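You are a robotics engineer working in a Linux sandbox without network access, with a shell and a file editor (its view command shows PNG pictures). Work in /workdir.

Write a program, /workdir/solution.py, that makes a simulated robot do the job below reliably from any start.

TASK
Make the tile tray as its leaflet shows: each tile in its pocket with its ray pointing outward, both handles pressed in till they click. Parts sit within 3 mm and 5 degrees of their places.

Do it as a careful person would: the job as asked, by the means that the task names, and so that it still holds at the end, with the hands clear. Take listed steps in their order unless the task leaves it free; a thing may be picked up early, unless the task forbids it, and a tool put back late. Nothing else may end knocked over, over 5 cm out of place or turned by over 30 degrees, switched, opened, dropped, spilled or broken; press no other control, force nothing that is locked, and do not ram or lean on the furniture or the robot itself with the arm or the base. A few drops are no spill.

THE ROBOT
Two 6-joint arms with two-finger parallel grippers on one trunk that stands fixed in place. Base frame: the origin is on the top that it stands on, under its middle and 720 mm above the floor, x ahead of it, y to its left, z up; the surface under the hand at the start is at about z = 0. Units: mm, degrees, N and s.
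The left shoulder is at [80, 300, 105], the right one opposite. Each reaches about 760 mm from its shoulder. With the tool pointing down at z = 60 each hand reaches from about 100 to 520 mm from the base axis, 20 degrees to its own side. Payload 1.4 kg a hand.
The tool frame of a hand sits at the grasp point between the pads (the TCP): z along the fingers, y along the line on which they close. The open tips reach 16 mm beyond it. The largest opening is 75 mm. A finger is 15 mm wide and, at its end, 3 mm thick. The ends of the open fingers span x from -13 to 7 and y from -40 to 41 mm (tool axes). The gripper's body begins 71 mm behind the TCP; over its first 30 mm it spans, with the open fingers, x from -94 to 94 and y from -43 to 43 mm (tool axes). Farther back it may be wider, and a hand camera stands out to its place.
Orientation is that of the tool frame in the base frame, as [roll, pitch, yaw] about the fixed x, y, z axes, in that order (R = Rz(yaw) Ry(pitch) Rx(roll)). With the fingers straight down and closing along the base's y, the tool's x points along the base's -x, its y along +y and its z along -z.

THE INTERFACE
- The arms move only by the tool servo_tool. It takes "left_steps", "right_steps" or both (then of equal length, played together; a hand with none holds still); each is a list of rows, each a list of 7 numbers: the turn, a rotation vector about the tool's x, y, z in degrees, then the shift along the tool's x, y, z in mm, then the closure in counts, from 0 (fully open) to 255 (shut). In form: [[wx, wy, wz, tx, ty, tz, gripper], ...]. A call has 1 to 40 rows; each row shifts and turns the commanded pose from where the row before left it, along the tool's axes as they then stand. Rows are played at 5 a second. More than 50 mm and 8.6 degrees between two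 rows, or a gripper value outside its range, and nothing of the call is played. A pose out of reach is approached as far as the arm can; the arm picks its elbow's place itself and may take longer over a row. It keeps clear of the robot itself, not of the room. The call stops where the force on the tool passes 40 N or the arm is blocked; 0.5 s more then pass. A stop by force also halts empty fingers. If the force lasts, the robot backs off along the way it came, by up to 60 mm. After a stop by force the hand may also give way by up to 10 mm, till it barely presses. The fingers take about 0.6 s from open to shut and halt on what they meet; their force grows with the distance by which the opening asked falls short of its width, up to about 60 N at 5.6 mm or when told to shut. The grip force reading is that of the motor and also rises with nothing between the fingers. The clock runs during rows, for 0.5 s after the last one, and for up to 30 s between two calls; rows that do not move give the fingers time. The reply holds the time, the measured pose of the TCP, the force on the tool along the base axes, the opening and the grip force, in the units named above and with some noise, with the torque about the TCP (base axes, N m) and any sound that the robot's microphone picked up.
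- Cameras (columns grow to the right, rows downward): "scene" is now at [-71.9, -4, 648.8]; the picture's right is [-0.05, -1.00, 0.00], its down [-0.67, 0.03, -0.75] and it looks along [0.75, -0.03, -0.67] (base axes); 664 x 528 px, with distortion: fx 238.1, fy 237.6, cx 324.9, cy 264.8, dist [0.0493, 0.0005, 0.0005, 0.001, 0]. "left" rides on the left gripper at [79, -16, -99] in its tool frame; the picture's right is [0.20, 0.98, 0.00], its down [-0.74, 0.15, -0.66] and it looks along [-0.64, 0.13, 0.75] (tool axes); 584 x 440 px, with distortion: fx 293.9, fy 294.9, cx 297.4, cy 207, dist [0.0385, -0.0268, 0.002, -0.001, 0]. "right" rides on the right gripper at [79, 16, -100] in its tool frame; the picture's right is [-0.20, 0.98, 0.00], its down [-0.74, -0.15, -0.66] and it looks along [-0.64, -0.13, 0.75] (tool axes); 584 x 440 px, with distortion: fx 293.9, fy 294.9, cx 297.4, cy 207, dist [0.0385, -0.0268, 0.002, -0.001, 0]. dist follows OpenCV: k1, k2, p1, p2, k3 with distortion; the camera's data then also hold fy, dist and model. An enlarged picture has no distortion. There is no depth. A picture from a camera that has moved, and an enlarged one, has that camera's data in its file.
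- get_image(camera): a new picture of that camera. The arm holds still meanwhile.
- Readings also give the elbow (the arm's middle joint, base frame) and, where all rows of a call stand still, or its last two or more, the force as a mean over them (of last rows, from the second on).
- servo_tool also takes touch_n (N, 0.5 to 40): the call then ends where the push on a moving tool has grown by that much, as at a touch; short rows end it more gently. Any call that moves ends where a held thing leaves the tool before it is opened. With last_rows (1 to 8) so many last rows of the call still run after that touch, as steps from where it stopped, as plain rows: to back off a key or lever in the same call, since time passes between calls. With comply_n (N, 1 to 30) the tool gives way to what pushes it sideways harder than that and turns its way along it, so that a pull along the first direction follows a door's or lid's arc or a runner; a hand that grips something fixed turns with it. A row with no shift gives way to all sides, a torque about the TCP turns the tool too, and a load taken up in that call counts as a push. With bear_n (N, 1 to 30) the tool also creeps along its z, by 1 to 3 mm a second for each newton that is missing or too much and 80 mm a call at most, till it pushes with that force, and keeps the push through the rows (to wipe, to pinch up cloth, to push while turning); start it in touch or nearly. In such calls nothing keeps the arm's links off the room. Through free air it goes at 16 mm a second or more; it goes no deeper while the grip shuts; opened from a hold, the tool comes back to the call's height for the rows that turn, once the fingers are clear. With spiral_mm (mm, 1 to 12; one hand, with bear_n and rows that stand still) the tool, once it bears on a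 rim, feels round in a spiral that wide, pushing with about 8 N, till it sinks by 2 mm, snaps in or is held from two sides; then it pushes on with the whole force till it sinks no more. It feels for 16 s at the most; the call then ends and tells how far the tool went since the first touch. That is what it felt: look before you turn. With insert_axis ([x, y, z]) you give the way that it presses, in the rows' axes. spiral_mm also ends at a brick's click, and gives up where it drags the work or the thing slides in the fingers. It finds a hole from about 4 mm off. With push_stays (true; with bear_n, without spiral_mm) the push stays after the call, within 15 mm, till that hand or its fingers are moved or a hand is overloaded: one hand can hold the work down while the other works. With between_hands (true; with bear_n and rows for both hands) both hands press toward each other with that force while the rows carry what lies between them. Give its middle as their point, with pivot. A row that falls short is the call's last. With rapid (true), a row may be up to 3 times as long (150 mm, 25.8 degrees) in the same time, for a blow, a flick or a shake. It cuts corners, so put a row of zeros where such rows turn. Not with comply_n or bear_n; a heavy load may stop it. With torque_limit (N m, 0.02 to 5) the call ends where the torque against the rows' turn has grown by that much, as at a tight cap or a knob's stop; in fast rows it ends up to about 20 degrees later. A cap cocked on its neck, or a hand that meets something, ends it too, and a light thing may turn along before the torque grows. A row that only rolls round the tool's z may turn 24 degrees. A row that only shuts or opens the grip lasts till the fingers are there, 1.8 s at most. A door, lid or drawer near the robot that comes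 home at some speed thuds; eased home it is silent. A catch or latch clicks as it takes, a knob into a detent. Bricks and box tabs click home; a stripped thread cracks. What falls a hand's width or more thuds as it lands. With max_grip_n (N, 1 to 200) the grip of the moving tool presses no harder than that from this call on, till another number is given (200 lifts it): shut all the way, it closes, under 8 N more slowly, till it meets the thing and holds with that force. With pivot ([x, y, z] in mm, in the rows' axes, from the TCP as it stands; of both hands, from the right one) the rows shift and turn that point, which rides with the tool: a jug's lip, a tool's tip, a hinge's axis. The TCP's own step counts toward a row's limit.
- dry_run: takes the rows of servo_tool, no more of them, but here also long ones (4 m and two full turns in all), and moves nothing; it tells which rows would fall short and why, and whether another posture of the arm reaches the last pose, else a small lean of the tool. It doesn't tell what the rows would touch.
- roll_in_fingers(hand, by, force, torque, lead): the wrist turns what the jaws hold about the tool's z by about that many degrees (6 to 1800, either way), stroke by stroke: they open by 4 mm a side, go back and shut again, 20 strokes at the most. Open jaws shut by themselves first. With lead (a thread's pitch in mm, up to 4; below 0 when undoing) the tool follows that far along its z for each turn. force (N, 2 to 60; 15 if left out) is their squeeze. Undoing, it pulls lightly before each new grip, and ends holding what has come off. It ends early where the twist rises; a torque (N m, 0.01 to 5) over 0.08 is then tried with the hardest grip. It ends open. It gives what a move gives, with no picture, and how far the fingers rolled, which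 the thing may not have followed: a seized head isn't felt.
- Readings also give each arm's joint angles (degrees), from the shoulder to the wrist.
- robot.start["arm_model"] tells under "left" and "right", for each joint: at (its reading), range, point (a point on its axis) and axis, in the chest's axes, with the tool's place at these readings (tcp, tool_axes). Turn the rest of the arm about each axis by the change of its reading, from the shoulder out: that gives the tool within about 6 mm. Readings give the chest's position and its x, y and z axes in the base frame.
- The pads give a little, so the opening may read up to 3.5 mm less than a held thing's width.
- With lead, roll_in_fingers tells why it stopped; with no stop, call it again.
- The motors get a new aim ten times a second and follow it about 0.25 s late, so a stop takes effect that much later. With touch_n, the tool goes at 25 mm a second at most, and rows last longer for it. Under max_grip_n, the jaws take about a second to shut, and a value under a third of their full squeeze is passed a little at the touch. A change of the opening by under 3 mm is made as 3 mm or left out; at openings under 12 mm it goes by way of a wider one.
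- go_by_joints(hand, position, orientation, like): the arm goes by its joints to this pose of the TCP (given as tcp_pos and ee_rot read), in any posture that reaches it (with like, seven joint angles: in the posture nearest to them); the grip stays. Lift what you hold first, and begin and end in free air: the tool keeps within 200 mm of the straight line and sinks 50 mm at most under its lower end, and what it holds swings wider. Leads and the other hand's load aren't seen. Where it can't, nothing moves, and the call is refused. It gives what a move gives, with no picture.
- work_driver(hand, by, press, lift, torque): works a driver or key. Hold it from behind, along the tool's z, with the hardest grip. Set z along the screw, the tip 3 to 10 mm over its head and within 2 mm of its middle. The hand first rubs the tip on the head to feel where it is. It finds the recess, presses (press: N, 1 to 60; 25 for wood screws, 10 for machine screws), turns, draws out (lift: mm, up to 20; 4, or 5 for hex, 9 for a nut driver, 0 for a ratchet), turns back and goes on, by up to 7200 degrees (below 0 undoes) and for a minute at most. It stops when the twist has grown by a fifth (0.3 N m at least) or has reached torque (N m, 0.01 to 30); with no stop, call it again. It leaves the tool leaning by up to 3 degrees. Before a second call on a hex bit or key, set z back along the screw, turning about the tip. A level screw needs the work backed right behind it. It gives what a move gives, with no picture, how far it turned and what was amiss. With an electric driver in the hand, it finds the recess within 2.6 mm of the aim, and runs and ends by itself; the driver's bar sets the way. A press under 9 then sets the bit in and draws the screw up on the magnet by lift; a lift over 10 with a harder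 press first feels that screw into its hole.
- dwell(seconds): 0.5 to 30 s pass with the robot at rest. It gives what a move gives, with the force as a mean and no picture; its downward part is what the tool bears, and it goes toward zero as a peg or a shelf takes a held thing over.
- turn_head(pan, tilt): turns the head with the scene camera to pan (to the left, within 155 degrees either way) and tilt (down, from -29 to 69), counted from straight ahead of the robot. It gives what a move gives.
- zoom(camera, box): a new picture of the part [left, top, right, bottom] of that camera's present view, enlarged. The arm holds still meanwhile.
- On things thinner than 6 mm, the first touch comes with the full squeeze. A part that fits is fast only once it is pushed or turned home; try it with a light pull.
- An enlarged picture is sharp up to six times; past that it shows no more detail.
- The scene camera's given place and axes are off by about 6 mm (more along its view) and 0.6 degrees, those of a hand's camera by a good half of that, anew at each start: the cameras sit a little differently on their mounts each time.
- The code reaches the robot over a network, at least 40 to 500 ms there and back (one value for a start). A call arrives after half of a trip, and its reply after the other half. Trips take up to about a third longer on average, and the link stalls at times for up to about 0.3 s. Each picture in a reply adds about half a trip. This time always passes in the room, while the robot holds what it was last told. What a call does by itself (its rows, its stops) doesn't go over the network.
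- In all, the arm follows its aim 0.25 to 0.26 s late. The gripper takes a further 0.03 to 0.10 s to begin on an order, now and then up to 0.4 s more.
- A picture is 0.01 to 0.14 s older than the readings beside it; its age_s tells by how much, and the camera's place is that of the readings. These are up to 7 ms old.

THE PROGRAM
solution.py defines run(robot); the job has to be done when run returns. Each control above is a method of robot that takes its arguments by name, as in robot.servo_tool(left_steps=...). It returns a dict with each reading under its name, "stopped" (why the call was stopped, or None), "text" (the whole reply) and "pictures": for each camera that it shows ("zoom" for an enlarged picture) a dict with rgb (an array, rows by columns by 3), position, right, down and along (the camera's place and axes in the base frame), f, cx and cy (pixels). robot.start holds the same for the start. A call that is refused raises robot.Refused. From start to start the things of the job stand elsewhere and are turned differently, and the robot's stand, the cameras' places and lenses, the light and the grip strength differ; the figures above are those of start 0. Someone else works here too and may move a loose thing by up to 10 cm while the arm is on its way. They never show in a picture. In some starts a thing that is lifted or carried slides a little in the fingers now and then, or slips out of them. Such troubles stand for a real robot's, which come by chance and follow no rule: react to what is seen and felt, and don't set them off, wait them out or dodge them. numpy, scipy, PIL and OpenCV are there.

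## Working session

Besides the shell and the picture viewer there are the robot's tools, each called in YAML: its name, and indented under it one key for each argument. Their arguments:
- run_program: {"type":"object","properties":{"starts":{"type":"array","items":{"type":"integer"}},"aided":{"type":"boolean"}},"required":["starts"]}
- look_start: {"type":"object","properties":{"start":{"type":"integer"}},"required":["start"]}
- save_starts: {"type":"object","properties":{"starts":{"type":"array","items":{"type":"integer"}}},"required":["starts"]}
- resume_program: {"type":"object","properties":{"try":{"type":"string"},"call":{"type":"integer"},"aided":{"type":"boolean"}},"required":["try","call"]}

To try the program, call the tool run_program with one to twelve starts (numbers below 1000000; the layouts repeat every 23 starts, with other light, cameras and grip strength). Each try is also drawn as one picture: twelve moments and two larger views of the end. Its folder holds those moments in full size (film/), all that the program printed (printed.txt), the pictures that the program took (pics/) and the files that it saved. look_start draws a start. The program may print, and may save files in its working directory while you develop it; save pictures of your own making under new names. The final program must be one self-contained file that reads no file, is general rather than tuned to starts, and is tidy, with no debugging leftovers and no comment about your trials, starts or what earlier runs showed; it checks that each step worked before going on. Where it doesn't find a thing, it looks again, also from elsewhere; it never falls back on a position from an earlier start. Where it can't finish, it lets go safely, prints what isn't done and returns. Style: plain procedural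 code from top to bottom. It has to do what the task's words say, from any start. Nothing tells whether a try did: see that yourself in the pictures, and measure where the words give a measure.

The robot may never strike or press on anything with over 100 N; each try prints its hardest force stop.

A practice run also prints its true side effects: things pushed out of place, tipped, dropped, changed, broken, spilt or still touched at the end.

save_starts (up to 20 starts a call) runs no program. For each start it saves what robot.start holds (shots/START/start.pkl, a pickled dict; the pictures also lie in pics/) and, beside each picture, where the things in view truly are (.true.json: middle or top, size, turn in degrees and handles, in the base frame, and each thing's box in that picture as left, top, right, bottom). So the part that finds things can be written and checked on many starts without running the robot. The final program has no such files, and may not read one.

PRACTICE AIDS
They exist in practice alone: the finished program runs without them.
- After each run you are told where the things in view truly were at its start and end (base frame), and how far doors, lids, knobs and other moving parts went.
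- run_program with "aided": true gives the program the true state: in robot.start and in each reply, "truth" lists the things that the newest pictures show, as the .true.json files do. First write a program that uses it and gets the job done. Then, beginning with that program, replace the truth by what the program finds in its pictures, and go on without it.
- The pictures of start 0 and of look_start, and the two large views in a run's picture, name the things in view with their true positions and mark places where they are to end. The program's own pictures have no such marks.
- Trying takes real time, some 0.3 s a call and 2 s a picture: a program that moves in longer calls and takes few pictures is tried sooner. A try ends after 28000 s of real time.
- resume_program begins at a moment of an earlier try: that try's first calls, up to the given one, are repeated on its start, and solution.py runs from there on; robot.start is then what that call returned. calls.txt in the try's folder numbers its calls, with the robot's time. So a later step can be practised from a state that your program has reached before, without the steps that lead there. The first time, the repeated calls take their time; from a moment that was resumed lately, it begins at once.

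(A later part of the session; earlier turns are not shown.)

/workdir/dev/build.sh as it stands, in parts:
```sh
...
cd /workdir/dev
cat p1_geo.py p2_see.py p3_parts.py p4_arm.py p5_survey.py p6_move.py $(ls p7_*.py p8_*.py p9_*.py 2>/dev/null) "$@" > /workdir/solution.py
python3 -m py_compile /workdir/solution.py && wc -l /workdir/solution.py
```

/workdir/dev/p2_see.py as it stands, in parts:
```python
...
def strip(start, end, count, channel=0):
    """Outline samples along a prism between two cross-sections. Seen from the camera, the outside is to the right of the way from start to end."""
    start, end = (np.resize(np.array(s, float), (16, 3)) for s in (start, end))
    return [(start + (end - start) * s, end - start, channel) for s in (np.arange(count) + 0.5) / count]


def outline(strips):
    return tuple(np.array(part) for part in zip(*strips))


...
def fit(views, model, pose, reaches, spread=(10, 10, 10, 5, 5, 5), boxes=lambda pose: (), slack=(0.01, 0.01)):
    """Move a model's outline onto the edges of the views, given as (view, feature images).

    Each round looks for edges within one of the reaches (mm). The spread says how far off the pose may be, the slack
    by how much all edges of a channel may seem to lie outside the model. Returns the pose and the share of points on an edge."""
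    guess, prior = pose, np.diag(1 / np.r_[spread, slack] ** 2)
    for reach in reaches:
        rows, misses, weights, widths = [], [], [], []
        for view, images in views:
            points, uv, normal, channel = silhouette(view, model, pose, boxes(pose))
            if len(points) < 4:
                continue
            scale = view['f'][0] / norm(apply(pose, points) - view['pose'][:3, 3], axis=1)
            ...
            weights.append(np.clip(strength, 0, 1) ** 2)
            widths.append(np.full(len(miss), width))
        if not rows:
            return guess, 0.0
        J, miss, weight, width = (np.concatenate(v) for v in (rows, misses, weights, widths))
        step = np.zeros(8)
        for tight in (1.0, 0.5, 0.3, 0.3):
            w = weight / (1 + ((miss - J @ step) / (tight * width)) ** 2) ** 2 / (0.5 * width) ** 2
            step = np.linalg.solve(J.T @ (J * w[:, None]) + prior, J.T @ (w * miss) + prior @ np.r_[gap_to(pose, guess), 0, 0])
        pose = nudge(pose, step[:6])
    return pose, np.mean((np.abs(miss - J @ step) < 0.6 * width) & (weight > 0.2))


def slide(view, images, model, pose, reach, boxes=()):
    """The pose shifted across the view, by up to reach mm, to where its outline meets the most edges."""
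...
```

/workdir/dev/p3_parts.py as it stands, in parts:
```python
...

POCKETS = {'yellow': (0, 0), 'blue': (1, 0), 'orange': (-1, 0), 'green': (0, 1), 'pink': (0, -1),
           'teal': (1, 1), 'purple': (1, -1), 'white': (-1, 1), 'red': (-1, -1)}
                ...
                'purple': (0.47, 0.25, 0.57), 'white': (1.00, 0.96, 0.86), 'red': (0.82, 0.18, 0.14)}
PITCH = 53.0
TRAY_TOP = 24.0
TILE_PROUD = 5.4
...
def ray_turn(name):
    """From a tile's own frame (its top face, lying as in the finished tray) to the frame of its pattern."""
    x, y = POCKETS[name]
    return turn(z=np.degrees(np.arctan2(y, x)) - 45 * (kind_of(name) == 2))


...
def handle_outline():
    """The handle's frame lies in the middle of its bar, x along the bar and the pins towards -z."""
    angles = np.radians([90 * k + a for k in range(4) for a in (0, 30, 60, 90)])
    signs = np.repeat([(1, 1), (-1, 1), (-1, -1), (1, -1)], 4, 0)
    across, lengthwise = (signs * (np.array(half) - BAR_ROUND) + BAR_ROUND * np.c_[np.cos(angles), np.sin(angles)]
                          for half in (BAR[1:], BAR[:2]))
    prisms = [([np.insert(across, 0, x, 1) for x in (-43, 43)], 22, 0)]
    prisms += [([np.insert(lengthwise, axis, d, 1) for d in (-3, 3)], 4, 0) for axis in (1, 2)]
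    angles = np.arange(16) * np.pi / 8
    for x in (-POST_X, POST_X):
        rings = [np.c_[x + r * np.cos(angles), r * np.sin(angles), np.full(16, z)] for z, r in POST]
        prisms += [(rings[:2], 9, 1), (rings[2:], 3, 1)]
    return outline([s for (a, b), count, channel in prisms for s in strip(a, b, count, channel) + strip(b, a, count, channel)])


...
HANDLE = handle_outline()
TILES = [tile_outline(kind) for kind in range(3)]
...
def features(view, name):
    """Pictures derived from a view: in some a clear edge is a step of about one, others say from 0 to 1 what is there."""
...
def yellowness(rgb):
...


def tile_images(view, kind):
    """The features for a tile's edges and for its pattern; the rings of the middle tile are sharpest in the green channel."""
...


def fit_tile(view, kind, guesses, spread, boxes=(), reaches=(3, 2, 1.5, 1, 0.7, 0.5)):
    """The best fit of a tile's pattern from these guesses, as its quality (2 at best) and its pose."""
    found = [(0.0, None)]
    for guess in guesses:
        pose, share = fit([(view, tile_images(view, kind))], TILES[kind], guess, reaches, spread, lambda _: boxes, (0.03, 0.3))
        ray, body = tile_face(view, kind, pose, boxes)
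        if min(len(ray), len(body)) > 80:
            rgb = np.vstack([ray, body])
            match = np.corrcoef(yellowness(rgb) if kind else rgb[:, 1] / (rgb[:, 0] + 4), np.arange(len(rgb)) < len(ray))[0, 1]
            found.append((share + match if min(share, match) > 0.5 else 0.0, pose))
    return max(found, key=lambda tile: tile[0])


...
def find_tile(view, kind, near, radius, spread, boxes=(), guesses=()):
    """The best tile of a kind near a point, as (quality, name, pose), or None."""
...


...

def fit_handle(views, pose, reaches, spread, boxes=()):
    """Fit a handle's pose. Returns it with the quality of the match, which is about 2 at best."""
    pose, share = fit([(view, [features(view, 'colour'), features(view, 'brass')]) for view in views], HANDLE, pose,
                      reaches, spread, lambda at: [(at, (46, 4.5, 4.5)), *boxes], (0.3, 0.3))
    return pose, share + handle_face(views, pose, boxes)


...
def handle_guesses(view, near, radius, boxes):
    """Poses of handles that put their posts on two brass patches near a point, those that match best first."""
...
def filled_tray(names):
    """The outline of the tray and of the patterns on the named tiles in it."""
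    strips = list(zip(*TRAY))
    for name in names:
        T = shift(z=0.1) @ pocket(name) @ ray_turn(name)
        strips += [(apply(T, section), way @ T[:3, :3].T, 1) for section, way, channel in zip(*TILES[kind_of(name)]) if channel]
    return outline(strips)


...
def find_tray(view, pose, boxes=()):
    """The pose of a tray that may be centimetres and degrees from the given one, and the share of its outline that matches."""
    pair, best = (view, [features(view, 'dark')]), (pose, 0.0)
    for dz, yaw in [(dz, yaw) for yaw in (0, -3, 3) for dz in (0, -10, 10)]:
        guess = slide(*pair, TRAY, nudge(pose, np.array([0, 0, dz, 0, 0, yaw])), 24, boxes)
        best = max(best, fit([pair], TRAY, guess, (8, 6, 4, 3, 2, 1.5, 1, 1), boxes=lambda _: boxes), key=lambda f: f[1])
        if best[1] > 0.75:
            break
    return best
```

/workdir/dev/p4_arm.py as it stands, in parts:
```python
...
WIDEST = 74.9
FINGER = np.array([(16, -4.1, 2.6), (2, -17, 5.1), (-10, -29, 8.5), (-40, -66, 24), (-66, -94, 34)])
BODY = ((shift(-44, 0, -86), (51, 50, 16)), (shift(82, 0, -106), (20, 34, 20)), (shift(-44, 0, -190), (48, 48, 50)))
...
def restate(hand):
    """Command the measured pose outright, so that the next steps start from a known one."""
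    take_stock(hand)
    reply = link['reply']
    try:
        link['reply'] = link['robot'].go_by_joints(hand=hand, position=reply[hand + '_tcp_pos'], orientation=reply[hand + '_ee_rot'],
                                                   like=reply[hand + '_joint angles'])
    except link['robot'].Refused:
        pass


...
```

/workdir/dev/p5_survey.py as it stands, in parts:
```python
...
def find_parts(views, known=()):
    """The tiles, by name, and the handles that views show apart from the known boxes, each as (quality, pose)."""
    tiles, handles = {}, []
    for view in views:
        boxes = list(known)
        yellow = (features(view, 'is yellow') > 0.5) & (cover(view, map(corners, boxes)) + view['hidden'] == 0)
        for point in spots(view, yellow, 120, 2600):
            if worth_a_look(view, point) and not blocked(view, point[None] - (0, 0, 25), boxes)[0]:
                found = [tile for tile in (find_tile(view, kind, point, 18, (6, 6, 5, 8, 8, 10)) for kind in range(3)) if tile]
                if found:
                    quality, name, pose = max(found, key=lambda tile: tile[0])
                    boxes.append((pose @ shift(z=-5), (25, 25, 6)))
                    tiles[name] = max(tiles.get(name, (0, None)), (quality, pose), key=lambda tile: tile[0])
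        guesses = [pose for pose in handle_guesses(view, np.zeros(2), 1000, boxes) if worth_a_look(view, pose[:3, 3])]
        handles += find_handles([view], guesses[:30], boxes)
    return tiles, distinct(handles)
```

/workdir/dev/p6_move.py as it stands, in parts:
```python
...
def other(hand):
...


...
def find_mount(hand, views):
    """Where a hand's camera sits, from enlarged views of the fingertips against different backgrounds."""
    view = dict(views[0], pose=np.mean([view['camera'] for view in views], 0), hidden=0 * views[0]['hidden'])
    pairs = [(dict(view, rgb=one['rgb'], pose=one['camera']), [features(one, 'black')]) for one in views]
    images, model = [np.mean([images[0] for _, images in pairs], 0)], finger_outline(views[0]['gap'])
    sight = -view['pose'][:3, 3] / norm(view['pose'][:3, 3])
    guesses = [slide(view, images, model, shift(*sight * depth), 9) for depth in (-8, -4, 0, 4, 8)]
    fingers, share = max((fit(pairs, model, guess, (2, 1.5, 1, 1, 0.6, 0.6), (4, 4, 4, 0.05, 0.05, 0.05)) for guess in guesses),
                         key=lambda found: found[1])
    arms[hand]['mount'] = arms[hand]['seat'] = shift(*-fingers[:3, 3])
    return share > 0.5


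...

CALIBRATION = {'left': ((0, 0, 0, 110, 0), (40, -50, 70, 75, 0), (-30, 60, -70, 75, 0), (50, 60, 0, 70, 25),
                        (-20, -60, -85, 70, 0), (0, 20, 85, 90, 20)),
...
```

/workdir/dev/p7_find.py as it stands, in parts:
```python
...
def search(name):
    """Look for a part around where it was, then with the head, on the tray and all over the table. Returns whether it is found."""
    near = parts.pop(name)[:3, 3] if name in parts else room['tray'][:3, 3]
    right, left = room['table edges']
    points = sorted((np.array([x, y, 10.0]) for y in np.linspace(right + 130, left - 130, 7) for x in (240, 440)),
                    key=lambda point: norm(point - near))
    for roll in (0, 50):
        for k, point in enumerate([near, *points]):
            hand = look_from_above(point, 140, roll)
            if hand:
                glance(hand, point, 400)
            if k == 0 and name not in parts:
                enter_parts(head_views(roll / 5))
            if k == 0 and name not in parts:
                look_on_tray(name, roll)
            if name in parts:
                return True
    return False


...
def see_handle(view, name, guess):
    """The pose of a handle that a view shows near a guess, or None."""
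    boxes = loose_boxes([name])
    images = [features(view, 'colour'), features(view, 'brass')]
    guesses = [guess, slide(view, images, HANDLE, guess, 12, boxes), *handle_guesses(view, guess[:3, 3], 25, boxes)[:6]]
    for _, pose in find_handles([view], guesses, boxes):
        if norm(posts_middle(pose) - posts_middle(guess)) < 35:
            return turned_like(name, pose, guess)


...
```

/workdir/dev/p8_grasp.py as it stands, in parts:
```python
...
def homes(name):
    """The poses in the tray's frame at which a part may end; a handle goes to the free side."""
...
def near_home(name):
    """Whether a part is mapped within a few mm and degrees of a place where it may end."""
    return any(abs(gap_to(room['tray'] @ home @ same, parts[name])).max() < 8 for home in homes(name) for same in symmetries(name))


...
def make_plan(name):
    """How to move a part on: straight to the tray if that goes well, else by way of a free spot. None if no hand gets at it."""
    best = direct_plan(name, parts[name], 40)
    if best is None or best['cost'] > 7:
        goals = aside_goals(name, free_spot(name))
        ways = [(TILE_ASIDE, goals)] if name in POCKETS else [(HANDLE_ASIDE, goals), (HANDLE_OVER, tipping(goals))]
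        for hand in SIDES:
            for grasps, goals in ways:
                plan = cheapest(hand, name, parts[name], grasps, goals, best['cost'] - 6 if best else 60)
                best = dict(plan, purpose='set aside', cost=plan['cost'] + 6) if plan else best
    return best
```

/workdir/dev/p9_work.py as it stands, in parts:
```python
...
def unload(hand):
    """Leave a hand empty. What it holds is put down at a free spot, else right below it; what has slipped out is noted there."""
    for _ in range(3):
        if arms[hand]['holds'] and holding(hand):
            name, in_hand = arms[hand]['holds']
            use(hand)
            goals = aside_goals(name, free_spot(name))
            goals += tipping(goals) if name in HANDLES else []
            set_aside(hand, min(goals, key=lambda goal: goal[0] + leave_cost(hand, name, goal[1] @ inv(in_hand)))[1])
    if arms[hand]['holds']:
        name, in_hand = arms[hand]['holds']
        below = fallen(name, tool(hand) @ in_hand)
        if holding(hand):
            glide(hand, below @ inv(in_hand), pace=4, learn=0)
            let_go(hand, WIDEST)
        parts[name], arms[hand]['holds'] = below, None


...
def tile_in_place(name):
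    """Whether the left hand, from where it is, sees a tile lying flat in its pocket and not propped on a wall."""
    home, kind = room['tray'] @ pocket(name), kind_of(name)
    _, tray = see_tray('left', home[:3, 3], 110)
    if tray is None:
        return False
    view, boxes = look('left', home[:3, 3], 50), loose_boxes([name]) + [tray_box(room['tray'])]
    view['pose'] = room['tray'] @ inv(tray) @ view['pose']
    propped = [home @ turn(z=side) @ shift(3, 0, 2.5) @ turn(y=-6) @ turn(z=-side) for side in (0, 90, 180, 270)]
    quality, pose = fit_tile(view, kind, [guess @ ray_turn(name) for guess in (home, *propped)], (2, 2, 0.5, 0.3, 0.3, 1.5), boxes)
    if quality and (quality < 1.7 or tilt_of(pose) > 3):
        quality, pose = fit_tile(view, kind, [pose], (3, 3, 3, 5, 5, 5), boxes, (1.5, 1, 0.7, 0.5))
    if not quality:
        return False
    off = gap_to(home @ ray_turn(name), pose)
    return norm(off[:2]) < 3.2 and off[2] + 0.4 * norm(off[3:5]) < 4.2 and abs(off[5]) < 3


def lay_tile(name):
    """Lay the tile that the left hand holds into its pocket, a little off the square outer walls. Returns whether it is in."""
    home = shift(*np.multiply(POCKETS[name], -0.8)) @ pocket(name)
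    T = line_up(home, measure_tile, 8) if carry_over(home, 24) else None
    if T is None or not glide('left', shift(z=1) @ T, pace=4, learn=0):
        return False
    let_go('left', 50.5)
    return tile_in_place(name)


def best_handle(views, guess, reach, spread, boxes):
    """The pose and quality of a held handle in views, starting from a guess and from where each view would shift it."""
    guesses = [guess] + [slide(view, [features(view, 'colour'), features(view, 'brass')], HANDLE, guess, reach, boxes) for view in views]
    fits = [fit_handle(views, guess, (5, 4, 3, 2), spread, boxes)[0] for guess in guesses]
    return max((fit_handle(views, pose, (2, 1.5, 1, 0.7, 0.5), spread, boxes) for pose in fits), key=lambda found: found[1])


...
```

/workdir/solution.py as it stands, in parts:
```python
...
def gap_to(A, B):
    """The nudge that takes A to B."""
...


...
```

```bash
cd /workdir/dev; python3 - <<'E'
def sub(f,a,b,n=1):
    s=open(f).read(); assert s.count(a)==n,(f,a,s.count(a)); open(f,'w').write(s.replace(a,b))
sub('p2_see.py','cross-sections. Seen from the camera, the outside is to the right of the way from start to end."""','cross-sections. Seen from the camera, the outside is to the right of\n    the way from start to end."""')
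sub('p2_see.py','Returns the pose and the share of points on an edge."""','Returns the pose and the share of points that\n    lie on an edge."""')
sub('p2_see.py',"            step = np.linalg.solve(J.T @ (J * w[:, None]) + prior, J.T @ (w * miss) + prior @ np.r_[gap_to(pose, guess), 0, 0])",
"            pull = J.T @ (w * miss) + prior @ np.r_[gap_to(pose, guess), 0, 0]\n            step = np.linalg.solve(J.T @ (J * w[:, None]) + prior, pull)")
sub('p3_parts.py',"    return outline([s for (a, b), count, channel in prisms for s in strip(a, b, count, channel) + strip(b, a, count, channel)])",
"    return outline([s for (a, b), count, channel in prisms\n                    for s in strip(a, b, count, channel) + strip(b, a, count, channel)])")
sub('p3_parts.py',"""    found = [(0.0, None)]
    for guess in guesses:
        pose, share = fit([(view, tile_images(view, kind))], TILES""","""    found, pair = [(0.0, None)], (view, tile_images(view, kind))
    for guess in guesses:
        pose, share = fit([pair], TILES""")
sub('p3_parts.py',"            match = np.corrcoef(yellowness(rgb) if kind else rgb[:, 1] / (rgb[:, 0] + 4), np.arange(len(rgb)) < len(ray))[0, 1]",
"            yellow = yellowness(rgb) if kind else rgb[:, 1] / (rgb[:, 0] + 4)\n            match = np.corrcoef(yellow, np.arange(len(rgb)) < len(ray))[0, 1]")
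sub('p3_parts.py',"way @ T[:3, :3].T, 1) for section, way, channel in","way @ T[:3, :3].T, 1)\n                   for section, way, channel in")
sub('p3_parts.py','''"""The pose of a tray that may be centimetres and degrees from the given one, and the share of its outline that matches."""''','''"""The tray's pose, which may be centimetres from the given one, and the share of its outline that matches."""''')
sub('p4_arm.py',"""go_by_joints(hand=hand, position=reply[hand + '_tcp_pos'], orientation=reply[hand + '_ee_rot'],
                                                   like=""","""go_by_joints(hand=hand, position=reply[hand + '_tcp_pos'],
                                                   orientation=reply[hand + '_ee_rot'], like=""")
sub('p5_survey.py',"""                found = [tile for tile in (find_tile(view, kind, point, 18, (6, 6, 5, 8, 8, 10)) for kind in range(3)) if tile]
                if found:
                    quality, name, pose = max(found, key""","""                found = [find_tile(view, kind, point, 18, (6, 6, 5, 8, 8, 10)) for kind in range(3)]
                if any(found):
                    quality, name, pose = max(filter(None, found), key""")
sub('p6_move.py',"""    fingers, share = max((fit(pairs, model, guess, (2, 1.5, 1, 1, 0.6, 0.6), (4, 4, 4, 0.05, 0.05, 0.05)) for guess in guesses),
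                         key=lambda found: found[1])""","""    fits = [fit(pairs, model, guess, (2, 1.5, 1, 1, 0.6, 0.6), (4, 4, 4, 0.05, 0.05, 0.05)) for guess in guesses]
    fingers, share = max(fits, key=lambda found: found[1])""")
sub('p7_find.py','all over the table. Returns whether it is found."""','all over the table.\n    Returns whether it is found."""')
sub('p8_grasp.py',".max() < 8 for home in homes(name) for same",".max() < 8\n               for home in homes(name) for same")
sub('p8_grasp.py','free spot. None if no hand gets at it."""','free spot.\n    None if no hand gets at it."""')
sub('p9_work.py','right below it; what has slipped out is noted there."""','right below it; what has slipped out\n    is put on the map below it."""')
sub('p9_work.py',"""    quality, pose = fit_tile(view, kind, [guess @ ray_turn(name) for guess in (home, *propped)], (2,""","""    guesses = [guess @ ray_turn(name) for guess in (home, *propped)]
    quality, pose = fit_tile(view, kind, guesses, (2,""")
sub('p9_work.py','square outer walls. Returns whether it is in."""','square outer walls.\n    Returns whether it is in."""')
sub('p3_parts.py',"def fit_handle(views,",'''def handle_images(view):
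    """The features for a handle's bar and for its posts."""
    return [features(view, 'colour'), features(view, 'brass')]


def fit_handle(views,''')
sub('p3_parts.py',"fit([(view, [features(view, 'colour'), features(view, 'brass')]) for view in views], HANDLE, pose,","fit([(view, handle_images(view)) for view in views], HANDLE, pose,")
sub('p9_work.py',"slide(view, [features(view, 'colour'), features(view, 'brass')], HANDLE","slide(view, handle_images(view), HANDLE")
sub('p7_find.py',"""    images = [features(view, 'colour'), features(view, 'brass')]
    guesses = [guess, slide(view, images, HANDLE, guess, 12, boxes), *handle_guesses(view, guess[:3, 3], 25, boxes)[:6]]""",
"""    slid = slide(view, handle_images(view), HANDLE, guess, 12, boxes)
    guesses = [guess, slid, *handle_guesses(view, guess[:3, 3], 25, boxes)[:6]]""")
sub('p3_parts.py',"PITCH = 53.0\n","PITCH = 53.0\n")
sub('p3_parts.py',"POCKETS = {","# Each tile's pocket as the leaflet shows it: rows away from the robot, columns to its left.\nPOCKETS = {")
sub('p4_arm.py',"FINGER = ","# A finger's sections (z, back edge x, thickness) and boxes around the gripper's body, camera and wrist, in the tool's frame.\nFINGER = ")
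sub('p6_move.py',"CALIBRATION = ","# Views of the tray: the point on it (x, y), the tool's roll, its distance and its least tilt.\nCALIBRATION = ")
sub('p8_grasp.py',"SEEK = ","# Offsets (x, y, yaw) by which a handle's pins feel for their holes, one attempt after the other.\nSEEK = ")
E
./build.sh; python3 /tmp/lint.py; export OMP_NUM_THREADS=1 OPENBLAS_NUM_THREADS=1; (python3 /tmp/q6.py 0 >/tmp/o0 & python3 /tmp/q7.py 1 >/tmp/o1; wait); cat /tmp/o0; grep 022 /tmp/o1; sed -n 1,22p ../solution.py; tail -25 ../solution.py; rm -rf ../dev_bak4; mkdir ../dev_bak4; cp p[1-9]_*.py ../dev_bak4
```

```text
1799 /workdir/solution.py
unused globals ['run'] dups []
restate unused {None} undefined set() shadows set()
send unused {None} undefined set() shadows set()
no doc: ['shift', 'rotvec', 'apply', 'yaw_of', 'tilt_of', 'make_view', 'project', 'sample', 'outline', 'circle', 'tray_outline', 'tile_outline', 'finger_outline', 'ramp', 'yellowness', 'corners', 'over_tray', 'posts_middle', 'distinct', 'shoulder', 'joints_for', 'read_pose', 'joints', 'tool', 'finger_gap', 'connect', 'set_grip', 'hand_points', 'part_boxes', 'loose_boxes', 'work_board', 'tray_box', 'held_boxes', 'swing_to', 'other', 'turned_like', 'tile_grasps', 'carry_over', 'clicked', 'run']
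long lines 26 0 126
178 021_start23 243 orange None False False 0.0 None
382 022_start26 539 white white False False 1.9185848580073255 [-1.91 -0.2   3.46 -2.75  0.04 -0.42]
582 022_start52 600 red red False False 1.8401639548946866 [-1.41  0.28  3.87  3.41 -0.16  0.32]
{(np.False_, np.True_): 291, (np.True_, np.False_): 25, (np.False_, False): 3}
022_start25 9 2 yel 1.8 8 blu 2.0 4 ora 1.9 3 gre 1.9 4 pin 1.9 3 tea 1.8 5 pur 1.8 6 whi 1.9 2 red 1.9 5
022_start27 9 2 yel 1.7 9 blu 1.9 7 ora 1.9 9 gre 2.0 10 pin 1.9 8 tea 1.9 7 pur 1.8 10 whi 2.0 7 red 1.9 12
022_start30 9 2 yel 1.9 8 blu 1.9 7 ora 1.8 10 gre 1.9 7 pin 2.0 2 tea 1.8 4 pur 1.8 6 whi 1.9 4 red 1.9 4
022_start34 9 1 yel 1.9 12 blu 1.9 7 ora 1.8 13 gre 1.8 6 pin 2.0 5 tea 1.8 11 pur 1.8 11 whi 1.9 6 red 1.9 8
022_start52 7 2 yel 1.8 10 blu 1.9 10 ora 1.8 12 gre 1.7 14 MISSING pink tea 1.9 12 pur 1.8 11 MISSING white red 1.9 11
022_start56 9 2 yel 1.9 18 blu 1.8 18 ora 1.7 17 gre 1.9 19 pin 1.9 19 tea 1.8 19 pur 1.8 18 whi 1.9 19 red 1.9 18
"""Assemble the tile tray: the middle tile, the edge tiles, the corner tiles and then both handles.

The head camera maps the table, and each arm learns its own errors from views of the tray. Every part is looked at from
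close by before it is gripped, lined up with its place under the hand cameras, and checked once it is in. The left hand
does all the fitting; the right one passes parts on to it and watches the handles go in.

Poses are 4 x 4 matrices in mm, in the base frame unless said otherwise; angles are in degrees.
"""
import cv2
import numpy as np
from numpy.linalg import inv, norm
from scipy.optimize import least_squares
from scipy.spatial.transform import Rotation


# -------------------- Poses

def shift(x=0.0, y=0.0, z=0.0):
    T = np.eye(4)
    T[:3, 3] = x, y, z
    return T

        if not any(look_from_above(parts[name][:3, 3], 70, roll) and tile_in_place(name) for roll in (0, 45, -45)):
            placed.remove(name)
    return fit_parts(POCKETS)


def run(robot):
    connect(robot)
    try:
        map_table()
        for hand in SIDES:
            calibrate(hand)
        middle, edge, corner = ([name for name in POCKETS if kind_of(name) == kind] for kind in range(3))
        if fit_parts(middle) and fit_parts(edge) and fit_parts(corner) and tiles_still_in() and fit_parts(HANDLES):
            tiles_still_in()
    except Exception as trouble:
        print('Stopped:', trouble)
        for hand in SIDES:
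            restate(hand)
    for hand in SIDES:
        unload(hand)
    for hand in SIDES:
        park(hand)
    robot.turn_head(pan=30, tilt=50)
    missing = [name for name in (*POCKETS, *HANDLES) if name not in placed]
    print('Not in place: ' + ', '.join(missing) if missing else 'The tray is finished.')
```

run_program:
  starts: [12,13,14,15,16,17,18,19,20,21,22]
  aided: false

```text
start 12: the program ran to its end; ended at 931 s after 587 calls; force stops 0; side effects: none; picture: runs/023_start12/film.png
truly, at the start (base frame, mm): teal tile middle [295.0, 415.0, 15.0], turned -94.0 degrees; blue tile middle [381.0, 467.0, 15.0], turned -29.0 degrees; purple tile middle [484.0, -400.0, 15.0], turned -153.0 degrees; green tile middle [278.0, -406.0, 15.0], turned 101.0 degrees; yellow tile middle [460.0, 345.0, 15.0], turned -115.0 degrees; pink tile middle [458.0, -309.0, 15.0], turned 160.0 degrees; white tile middle [380.0, 330.0, 15.0], turned 92.0 degrees; orange tile middle [241.0, -234.0, 15.0], turned 59.0 degrees; red tile middle [295.0, 330.0, 15.0], turned 3.0 degrees; tray handle middle [470.0, 119.0, 31.0], turned 51.0 degrees; tray handle middle [456.0, -96.0, 6.0], turned -4.0 degrees; tile work board middle [355.0, 245.0, 11.0], turned -90.0 degrees; tile parts board middle [372.0, -388.0, 5.0], turned -92.0 degrees; tray frame middle [310.0, 147.0, 17.0], turned -90.0 degrees; tile tray leaflet middle [648.0, 1.0, 133.0], turned -90.0 degrees
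truly, at the end (base frame, mm): teal tile middle [364.0, 201.0, 24.0], turned -90.0 degrees; blue tile middle [363.0, 148.0, 24.0], turned -90.0 degrees; purple tile middle [363.0, 94.0, 24.0], turned -90.0 degrees; green tile middle [312.0, 200.0, 24.0], turned -90.0 degrees; yellow tile middle [310.0, 147.0, 24.0], turned 180.0 degrees; pink tile middle [311.0, 95.0, 24.0], turned -90.0 degrees; white tile middle [257.0, 200.0, 24.0], turned -90.0 degrees; orange tile middle [257.0, 148.0, 24.0], turned -90.0 degrees; red tile middle [258.0, 94.0, 24.0], turned -90.0 degrees; tray handle middle [311.0, 50.0, 36.0], turned 90.0 degrees; tray handle middle [311.0, 246.0, 36.0], turned -90.0 degrees; tile parts board middle [372.0, -388.0, 5.0], turned -92.0 degrees
The tray is finished.

start 13: the program ran to its end; ended at 1109 s after 592 calls; force stops 0; side effects: none; picture: runs/023_start13/film.png
truly, at the start (base frame, mm): teal tile middle [307.0, 480.0, 15.0], turned -35.0 degrees; blue tile middle [504.0, 573.0, 14.0], turned 160.0 degrees; purple tile middle [454.0, -184.0, 15.0], turned 42.0 degrees; green tile middle [168.0, -150.0, 12.0], turned 144.0 degrees; yellow tile middle [494.0, 474.0, 15.0], turned -174.0 degrees; pink tile middle [242.0, -333.0, 15.0], turned 122.0 degrees; white tile middle [412.0, 564.0, 15.0], turned 136.0 degrees; orange tile middle [329.0, -276.0, 15.0], turned -147.0 degrees; red tile middle [450.0, 406.0, 15.0], turned 170.0 degrees; tray handle middle [514.0, 221.0, 15.0], turned 4.0 degrees; tray handle middle [383.0, 103.0, 10.0], turned -90.0 degrees; tile parts board middle [335.0, -248.0, 5.0], turned -90.0 degrees; tile work board middle [355.0, 345.0, 11.0], turned -90.0 degrees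; tray frame middle [310.0, 247.0, 17.0], turned -90.0 degrees; order tray middle [430.0, 980.0, 195.0], turned -90.0 degrees
truly, at the end (base frame, mm): teal tile middle [364.0, 301.0, 24.0], turned -90.0 degrees; blue tile middle [363.0, 248.0, 24.0], turned -90.0 degrees; purple tile middle [363.0, 194.0, 24.0], turned -90.0 degrees; green tile middle [312.0, 300.0, 24.0], turned -90.0 degrees; yellow tile middle [311.0, 247.0, 24.0], turned 179.0 degrees; pink tile middle [310.0, 194.0, 24.0], turned -90.0 degrees; white tile middle [258.0, 300.0, 24.0], turned -91.0 degrees; orange tile middle [258.0, 248.0, 24.0], turned -90.0 degrees; red tile middle [257.0, 194.0, 24.0], turned -90.0 degrees; tray handle middle [310.0, 150.0, 36.0], turned -90.0 degrees; tray handle middle [311.0, 346.0, 36.0], turned -91.0 degrees; tile parts board middle [335.0, -248.0, 5.0], turned -90.0 degrees
The tray is finished.

start 14: the program ran to its end; ended at 1184 s after 654 calls; force stops 0; side effects: none; picture: runs/023_start14/film.png
truly, at the start (base frame, mm): teal tile middle [340.0, 451.0, 15.0], turned 158.0 degrees; blue tile middle [426.0, 468.0, 15.0], turned -77.0 degrees; purple tile middle [269.0, -387.0, 15.0], turned 153.0 degrees; green tile middle [455.0, -361.0, 15.0], turned -129.0 degrees; yellow tile middle [510.0, 476.0, 14.0], turned -154.0 degrees; pink tile middle [352.0, -418.0, 15.0], turned 127.0 degrees; white tile middle [463.0, 327.0, 15.0], turned 165.0 degrees; orange tile middle [477.0, -227.0, 15.0], turned -39.0 degrees; red tile middle [261.0, 318.0, 15.0], turned 141.0 degrees; tray handle middle [497.0, 224.0, 22.0], turned 180.0 degrees; tray handle middle [452.0, 12.0, 14.0], turned -98.0 degrees; tile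 parts board middle [350.0, -341.0, 5.0], turned -92.0 degrees; tile work board middle [355.0, 245.0, 11.0], turned -90.0 degrees; tile tray leaflet middle [648.0, 22.0, 133.0], turned -90.0 degrees; order tray middle [430.0, 880.0, 195.0], turned -90.0 degrees; tray frame middle [310.0, 147.0, 17.0], turned -90.0 degrees
truly, at the end (base frame, mm): teal tile middle [364.0, 200.0, 24.0], turned -90.0 degrees; blue tile middle [362.0, 148.0, 24.0], turned -90.0 degrees; purple tile middle [362.0, 94.0, 24.0], turned -90.0 degrees; green tile middle [309.0, 200.0, 24.0], turned -90.0 degrees; yellow tile middle [309.0, 148.0, 24.0], turned 180.0 degrees; pink tile middle [309.0, 95.0, 24.0], turned -90.0 degrees; white tile middle [257.0, 201.0, 24.0], turned -90.0 degrees; orange tile middle [257.0, 148.0, 24.0], turned -90.0 degrees; red tile middle [257.0, 94.0, 24.0], turned -90.0 degrees; tray handle middle [310.0, 49.0, 36.0], turned 90.0 degrees; tray handle middle [310.0, 245.0, 36.0], turned -90.0 degrees; tile parts board middle [350.0, -341.0, 5.0], turned -92.0 degrees
The tray is finished.

start 15: the program ran to its end; ended at 786 s after 556 calls; force stops 0; side effects: none; picture: runs/023_start15/film.png
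truly, at the start (base frame, mm): teal tile middle [310.0, 507.0, 15.0], turned -175.0 degrees; blue tile middle [475.0, 502.0, 15.0], turned 174.0 degrees; purple tile middle [309.0, -345.0, 15.0], turned -116.0 degrees; green tile middle [503.0, -231.0, 15.0], turned 176.0 degrees; yellow tile middle [519.0, 425.0, 13.0], turned -137.0 degrees; pink tile middle [337.0, -191.0, 15.0], turned -20.0 degrees; white tile middle [387.0, 454.0, 15.0], turned 62.0 degrees; orange tile middle [467.0, -290.0, 15.0], turned 176.0 degrees; red tile middle [261.0, 401.0, 15.0], turned 114.0 degrees; tray handle middle [476.0, 256.0, 31.0], turned 56.0 degrees; tray handle middle [332.0, 33.0, 6.0], turned -85.0 degrees; tile parts board middle [368.0, -303.0, 5.0], turned -93.0 degrees; order tray middle [430.0, 930.0, 195.0], turned -90.0 degrees; tile work board middle [355.0, 295.0, 11.0], turned -90.0 degrees
truly, at the end (base frame, mm): teal tile middle [364.0, 251.0, 24.0], turned -90.0 degrees; blue tile middle [364.0, 198.0, 24.0], turned -90.0 degrees; purple tile middle [364.0, 144.0, 24.0], turned -90.0 degrees; green tile middle [311.0, 250.0, 24.0], turned -90.0 degrees; yellow tile middle [310.0, 198.0, 24.0], turned -180.0 degrees; pink tile middle [311.0, 145.0, 24.0], turned -90.0 degrees; white tile middle [257.0, 251.0, 24.0], turned -90.0 degrees; orange tile middle [258.0, 197.0, 24.0], turned -90.0 degrees; red tile middle [257.0, 145.0, 24.0], turned -90.0 degrees; tray handle middle [311.0, 100.0, 36.0], turned 91.0 degrees; tray handle middle [311.0, 296.0, 36.0], turned -91.0 degrees; tile parts board middle [368.0, -303.0, 5.0], turned -93.0 degrees
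The tray is finished.

start 16: the program ran to its end; ended at 1230 s after 768 calls; force stops 0; side effects: none; picture: runs/023_start16/film.png
truly, at the start (base frame, mm): teal tile middle [465.0, 452.0, 15.0], turned -111.0 degrees; blue tile middle [313.0, 453.0, 15.0], turned 136.0 degrees; purple tile middle [455.0, -225.0, 15.0], turned 87.0 degrees; green tile middle [325.0, -340.0, 15.0], turned -85.0 degrees; yellow tile middle [505.0, 328.0, 15.0], turned -62.0 degrees; pink tile middle [245.0, -195.0, 15.0], turned 10.0 degrees; white tile middle [406.0, 305.0, 15.0], turned -10.0 degrees; orange tile middle [422.0, -353.0, 15.0], turned -24.0 degrees; red tile middle [265.0, 303.0, 15.0], turned -164.0 degrees; tray handle middle [492.0, 211.0, 23.0], turned 180.0 degrees; tray handle middle [470.0, 41.0, 16.0], turned -65.0 degrees; tile parts board middle [356.0, -307.0, 5.0], turned -87.0 degrees; tile work board middle [355.0, 245.0, 11.0], turned -90.0 degrees; tray frame middle [310.0, 147.0, 17.0], turned -90.0 degrees; tile tray leaflet middle [644.0, 2.0, 133.0], turned -89.0 degrees
truly, at the end (base frame, mm): teal tile middle [363.0, 200.0, 24.0], turned -90.0 degrees; blue tile middle [363.0, 148.0, 24.0], turned -90.0 degrees; purple tile middle [363.0, 93.0, 24.0], turned -90.0 degrees; green tile middle [309.0, 199.0, 24.0], turned -90.0 degrees; yellow tile middle [311.0, 147.0, 24.0], turned -90.0 degrees; pink tile middle [310.0, 93.0, 24.0], turned -90.0 degrees; white tile middle [257.0, 200.0, 24.0], turned -90.0 degrees; orange tile middle [257.0, 147.0, 24.0], turned -90.0 degrees; red tile middle [258.0, 92.0, 24.0], turned -90.0 degrees; tray handle middle [493.0, 211.0, 23.0], turned 180.0 degrees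; tray handle middle [310.0, 245.0, 36.0], turned 90.0 degrees; tile parts board middle [356.0, -307.0, 5.0], turned -87.0 degrees
Not in place: second handle

start 17: the program ran to its end; ended at 949 s after 587 calls; force stops 0; side effects: none; picture: runs/023_start17/film.png
truly, at the start (base frame, mm): teal tile middle [382.0, 584.0, 12.0], turned 18.0 degrees; blue tile middle [275.0, 526.0, 15.0], turned -73.0 degrees; purple tile middle [414.0, -281.0, 15.0], turned -120.0 degrees; green tile middle [282.0, -165.0, 15.0], turned 98.0 degrees; yellow tile middle [476.0, 562.0, 15.0], turned -45.0 degrees; pink tile middle [318.0, -258.0, 15.0], turned 72.0 degrees; white tile middle [380.0, 430.0, 15.0], turned 92.0 degrees; orange tile middle [323.0, -355.0, 15.0], turned -17.0 degrees; red tile middle [464.0, 439.0, 15.0], turned 168.0 degrees; tray handle middle [510.0, 175.0, 15.0], turned 0.0 degrees; tray handle middle [469.0, 29.0, 6.0], turned -62.0 degrees; tile parts board middle [413.0, -280.0, 5.0], turned -95.0 degrees; tile work board middle [355.0, 345.0, 11.0], turned -90.0 degrees; tray frame middle [310.0, 247.0, 17.0], turned -90.0 degrees; order tray middle [430.0, 980.0, 195.0], turned -90.0 degrees
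truly, at the end (base frame, mm): teal tile middle [363.0, 301.0, 24.0], turned -90.0 degrees; blue tile middle [363.0, 248.0, 24.0], turned -90.0 degrees; purple tile middle [363.0, 194.0, 24.0], turned -90.0 degrees; green tile middle [312.0, 300.0, 24.0], turned -90.0 degrees; yellow tile middle [310.0, 247.0, 24.0], turned -90.0 degrees; pink tile middle [312.0, 195.0, 24.0], turned -90.0 degrees; white tile middle [257.0, 300.0, 24.0], turned -90.0 degrees; orange tile middle [259.0, 247.0, 24.0], turned -90.0 degrees; red tile middle [257.0, 195.0, 24.0], turned -90.0 degrees; tray handle middle [311.0, 149.0, 36.0], turned -90.0 degrees; tray handle middle [311.0, 345.0, 36.0], turned -90.0 degrees; tile parts board middle [413.0, -280.0, 5.0], turned -95.0 degrees
The tray is finished.

start 18: the program ran to its end; ended at 1046 s after 555 calls; force stops 0; side effects: none; picture: runs/023_start18/film.png
truly, at the start (base frame, mm): teal tile middle [261.0, 445.0, 15.0], turned -16.0 degrees; blue tile middle [397.0, 482.0, 15.0], turned -82.0 degrees; purple tile middle [218.0, -184.0, 15.0], turned 76.0 degrees; green tile middle [292.0, -200.0, 15.0], turned -64.0 degrees; yellow tile middle [483.0, 405.0, 15.0], turned 6.0 degrees; pink tile middle [482.0, -212.0, 15.0], turned -100.0 degrees; white tile middle [488.0, 509.0, 15.0], turned 42.0 degrees; orange tile middle [454.0, -284.0, 15.0], turned -121.0 degrees; red tile middle [363.0, 357.0, 15.0], turned 66.0 degrees; tray handle middle [517.0, 236.0, 16.0], turned 1.0 degrees; tray handle middle [410.0, -165.0, 16.0], turned -164.0 degrees; tile parts board middle [360.0, -293.0, 5.0], turned -92.0 degrees; tile work board middle [355.0, 295.0, 11.0], turned -90.0 degrees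; order tray middle [430.0, 930.0, 195.0], turned -90.0 degrees; tray frame middle [310.0, 197.0, 17.0], turned -90.0 degrees
truly, at the end (base frame, mm): teal tile middle [363.0, 251.0, 24.0], turned -90.0 degrees; blue tile middle [363.0, 199.0, 24.0], turned -90.0 degrees; purple tile middle [363.0, 144.0, 24.0], turned -90.0 degrees; green tile middle [310.0, 250.0, 24.0], turned -90.0 degrees; yellow tile middle [311.0, 197.0, 24.0], turned 0.0 degrees; pink tile middle [312.0, 145.0, 24.0], turned -90.0 degrees; white tile middle [258.0, 251.0, 24.0], turned -90.0 degrees; orange tile middle [258.0, 197.0, 24.0], turned -90.0 degrees; red tile middle [257.0, 144.0, 24.0], turned -90.0 degrees; tray handle middle [311.0, 296.0, 36.0], turned -89.0 degrees; tray handle middle [311.0, 100.0, 36.0], turned -90.0 degrees; tile parts board middle [360.0, -293.0, 5.0], turned -92.0 degrees
The tray is finished.

start 19: the program ran to its end; ended at 843 s after 537 calls; force stops 0; side effects: none; picture: runs/023_start19/film.png
truly, at the start (base frame, mm): teal tile middle [354.0, 483.0, 12.0], turned -7.0 degrees; blue tile middle [270.0, 449.0, 15.0], turned 158.0 degrees; purple tile middle [461.0, -250.0, 15.0], turned -70.0 degrees; green tile middle [265.0, -320.0, 15.0], turned -42.0 degrees; yellow tile middle [492.0, 428.0, 15.0], turned -35.0 degrees; pink tile middle [243.0, -231.0, 15.0], turned 80.0 degrees; white tile middle [526.0, 310.0, 12.0], turned 123.0 degrees; orange tile middle [390.0, -393.0, 15.0], turned 177.0 degrees; red tile middle [312.0, 345.0, 15.0], turned 6.0 degrees; tray handle middle [470.0, 230.0, 33.0], turned 0.0 degrees; tray handle middle [398.0, -163.0, 13.0], turned 77.0 degrees; tile parts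 board middle [365.0, -330.0, 5.0], turned -91.0 degrees; tile work board middle [355.0, 245.0, 11.0], turned -90.0 degrees; tile tray leaflet middle [640.0, 10.0, 133.0], turned -90.0 degrees; tray frame middle [310.0, 147.0, 17.0], turned -90.0 degrees; order tray middle [430.0, 880.0, 195.0], turned -90.0 degrees
truly, at the end (base frame, mm): teal tile middle [363.0, 201.0, 24.0], turned -90.0 degrees; blue tile middle [364.0, 148.0, 24.0], turned -90.0 degrees; purple tile middle [363.0, 94.0, 24.0], turned -90.0 degrees; green tile middle [312.0, 201.0, 24.0], turned -90.0 degrees; yellow tile middle [310.0, 147.0, 24.0], turned -90.0 degrees; pink tile middle [310.0, 94.0, 24.0], turned -90.0 degrees; white tile middle [257.0, 200.0, 24.0], turned -90.0 degrees; orange tile middle [258.0, 148.0, 24.0], turned -90.0 degrees; red tile middle [258.0, 94.0, 24.0], turned -90.0 degrees; tray handle middle [311.0, 49.0, 36.0], turned -90.0 degrees; tray handle middle [311.0, 245.0, 36.0], turned -90.0 degrees; tile parts board middle [365.0, -330.0, 5.0], turned -91.0 degrees
The tray is finished.

start 20: the program ran to its end; ended at 1112 s after 733 calls; force stops 0; side effects: none; picture: runs/023_start20/film.png
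truly, at the start (base frame, mm): teal tile middle [493.0, 462.0, 15.0], turned 31.0 degrees; blue tile middle [229.0, 479.0, 12.0], turned -175.0 degrees; purple tile middle [312.0, -407.0, 15.0], turned 149.0 degrees; green tile middle [415.0, -427.0, 15.0], turned 114.0 degrees; yellow tile middle [306.0, 344.0, 15.0], turned -6.0 degrees; pink tile middle [257.0, -215.0, 15.0], turned 96.0 degrees; white tile middle [466.0, 325.0, 15.0], turned -162.0 degrees; orange tile middle [458.0, -226.0, 15.0], turned 166.0 degrees; red tile middle [385.0, 441.0, 15.0], turned 104.0 degrees; tray handle middle [480.0, 178.0, 16.0], turned 92.0 degrees; tray handle middle [471.0, -76.0, 6.0], turned 141.0 degrees; tile parts board middle [375.0, -340.0, 5.0], turned -90.0 degrees; tile work board middle [355.0, 245.0, 11.0], turned -90.0 degrees; tray frame middle [310.0, 147.0, 17.0], turned -90.0 degrees; tile tray leaflet middle [640.0, 10.0, 133.0], turned -90.0 degrees
truly, at the end (base frame, mm): teal tile middle [363.0, 201.0, 24.0], turned -90.0 degrees; blue tile middle [363.0, 148.0, 24.0], turned -90.0 degrees; purple tile middle [363.0, 94.0, 24.0], turned -90.0 degrees; green tile middle [310.0, 200.0, 24.0], turned -90.0 degrees; yellow tile middle [310.0, 147.0, 24.0], turned -90.0 degrees; pink tile middle [311.0, 95.0, 24.0], turned -90.0 degrees; white tile middle [257.0, 200.0, 24.0], turned -91.0 degrees; orange tile middle [258.0, 146.0, 24.0], turned -90.0 degrees; red tile middle [257.0, 95.0, 24.0], turned -90.0 degrees; tray handle middle [311.0, 49.0, 36.0], turned -90.0 degrees; tray handle middle [310.0, 245.0, 36.0], turned -90.0 degrees; tile parts board middle [375.0, -340.0, 5.0], turned -90.0 degrees
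The tray is finished.

start 21: the program ran to its end; ended at 1112 s after 678 calls; force stops 0; side effects: none; picture: runs/023_start21/film.png
truly, at the start (base frame, mm): teal tile middle [421.0, 414.0, 15.0], turned 48.0 degrees; blue tile middle [265.0, 582.0, 12.0], turned 110.0 degrees; purple tile middle [492.0, -191.0, 15.0], turned -48.0 degrees; green tile middle [414.0, -239.0, 15.0], turned -20.0 degrees; yellow tile middle [521.0, 538.0, 13.0], turned 142.0 degrees; pink tile middle [262.0, -308.0, 15.0], turned 19.0 degrees; white tile middle [526.0, 408.0, 11.0], turned 102.0 degrees; orange tile middle [408.0, -322.0, 15.0], turned 2.0 degrees; red tile middle [309.0, 506.0, 15.0], turned -111.0 degrees; tray handle middle [434.0, 181.0, 16.0], turned -174.0 degrees; tray handle middle [426.0, 9.0, 6.0], turned -105.0 degrees; tile parts board middle [375.0, -240.0, 5.0], turned -90.0 degrees; tile work board middle [355.0, 345.0, 11.0], turned -90.0 degrees; tray frame middle [310.0, 247.0, 17.0], turned -90.0 degrees; order tray middle [430.0, 980.0, 195.0], turned -90.0 degrees; tile tray leaflet middle [642.0, 77.0, 133.0], turned -89.0 degrees
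truly, at the end (base frame, mm): teal tile middle [364.0, 300.0, 24.0], turned -90.0 degrees; blue tile middle [364.0, 247.0, 24.0], turned -90.0 degrees; purple tile middle [363.0, 194.0, 24.0], turned -89.0 degrees; green tile middle [311.0, 301.0, 24.0], turned -90.0 degrees; yellow tile middle [309.0, 247.0, 24.0], turned 90.0 degrees; pink tile middle [309.0, 195.0, 24.0], turned -90.0 degrees; white tile middle [257.0, 301.0, 24.0], turned -91.0 degrees; orange tile middle [258.0, 249.0, 24.0], turned -90.0 degrees; red tile middle [257.0, 194.0, 24.0], turned -90.0 degrees; tray handle middle [310.0, 150.0, 36.0], turned -90.0 degrees; tray handle middle [310.0, 346.0, 36.0], turned -91.0 degrees; tile parts board middle [375.0, -240.0, 5.0], turned -90.0 degrees
The tray is finished.

start 22: the program ran to its end; ended at 935 s after 604 calls; force stops 0; side effects: none; picture: runs/023_start22/film.png
truly, at the start (base frame, mm): teal tile middle [274.0, 534.0, 15.0], turned -70.0 degrees; blue tile middle [380.0, 515.0, 15.0], turned -177.0 degrees; purple tile middle [463.0, -164.0, 15.0], turned 74.0 degrees; green tile middle [485.0, -273.0, 15.0], turned -12.0 degrees; yellow tile middle [446.0, 414.0, 15.0], turned 60.0 degrees; pink tile middle [344.0, -215.0, 15.0], turned -66.0 degrees; white tile middle [349.0, 445.0, 15.0], turned -28.0 degrees; orange tile middle [306.0, -374.0, 15.0], turned -63.0 degrees; red tile middle [464.0, 580.0, 13.0], turned 28.0 degrees; tray handle middle [437.0, 103.0, 14.0], turned -97.0 degrees; tray handle middle [464.0, 7.0, 6.0], turned 96.0 degrees; tile parts board middle [373.0, -286.0, 5.0], turned -83.0 degrees; tile work board middle [355.0, 345.0, 11.0], turned -90.0 degrees; tray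 frame middle [310.0, 247.0, 17.0], turned -90.0 degrees; order tray middle [430.0, 980.0, 195.0], turned -90.0 degrees
truly, at the end (base frame, mm): teal tile middle [364.0, 299.0, 24.0], turned -90.0 degrees; blue tile middle [365.0, 246.0, 24.0], turned -90.0 degrees; purple tile middle [365.0, 193.0, 24.0], turned -90.0 degrees; green tile middle [310.0, 299.0, 24.0], turned -90.0 degrees; yellow tile middle [310.0, 247.0, 24.0], turned 0.0 degrees; pink tile middle [312.0, 193.0, 24.0], turned -90.0 degrees; white tile middle [258.0, 300.0, 24.0], turned -90.0 degrees; orange tile middle [258.0, 245.0, 24.0], turned -90.0 degrees; red tile middle [257.0, 193.0, 24.0], turned -90.0 degrees; tray handle middle [311.0, 148.0, 36.0], turned -90.0 degrees; tray handle middle [311.0, 344.0, 36.0], turned -90.0 degrees; tile parts board middle [373.0, -286.0, 5.0], turned -83.0 degrees
The tray is finished.
```

```bash
cd /workdir; ls; ls runs | tail -30; cat runs/023_start16/printed.txt | tail -30; wc -l solution.py; ls runs/023_start16 runs/023_start16/film
```

```text
__pycache__
dev
dev_bak1
dev_bak2
dev_bak3
dev_bak4
pics
runs
shots
solution.py
start0
020_start6
020_start8
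020_start9
021_start23
021_start29
021_start31
021_start33
022_start24
022_start25
022_start26
022_start27
022_start28
022_start30
022_start32
022_start34
022_start46
022_start52
022_start54
022_start56
023_start12
023_start13
023_start14
023_start15
023_start16
023_start17
023_start18
023_start19
023_start20
023_start21
023_start22
Not in place: second handle
1799 solution.py
runs/023_start16:
calls.txt
film
film.png
pics
printed.txt
solution.py

runs/023_start16/film:
00_0s.png
01_52s.png
02_92s.png
03_148s.png
04_207s.png
05_290s.png
06_406s.png
07_560s.png
08_733s.png
09_908s.png
10_1067s.png
11_1230s.png
```

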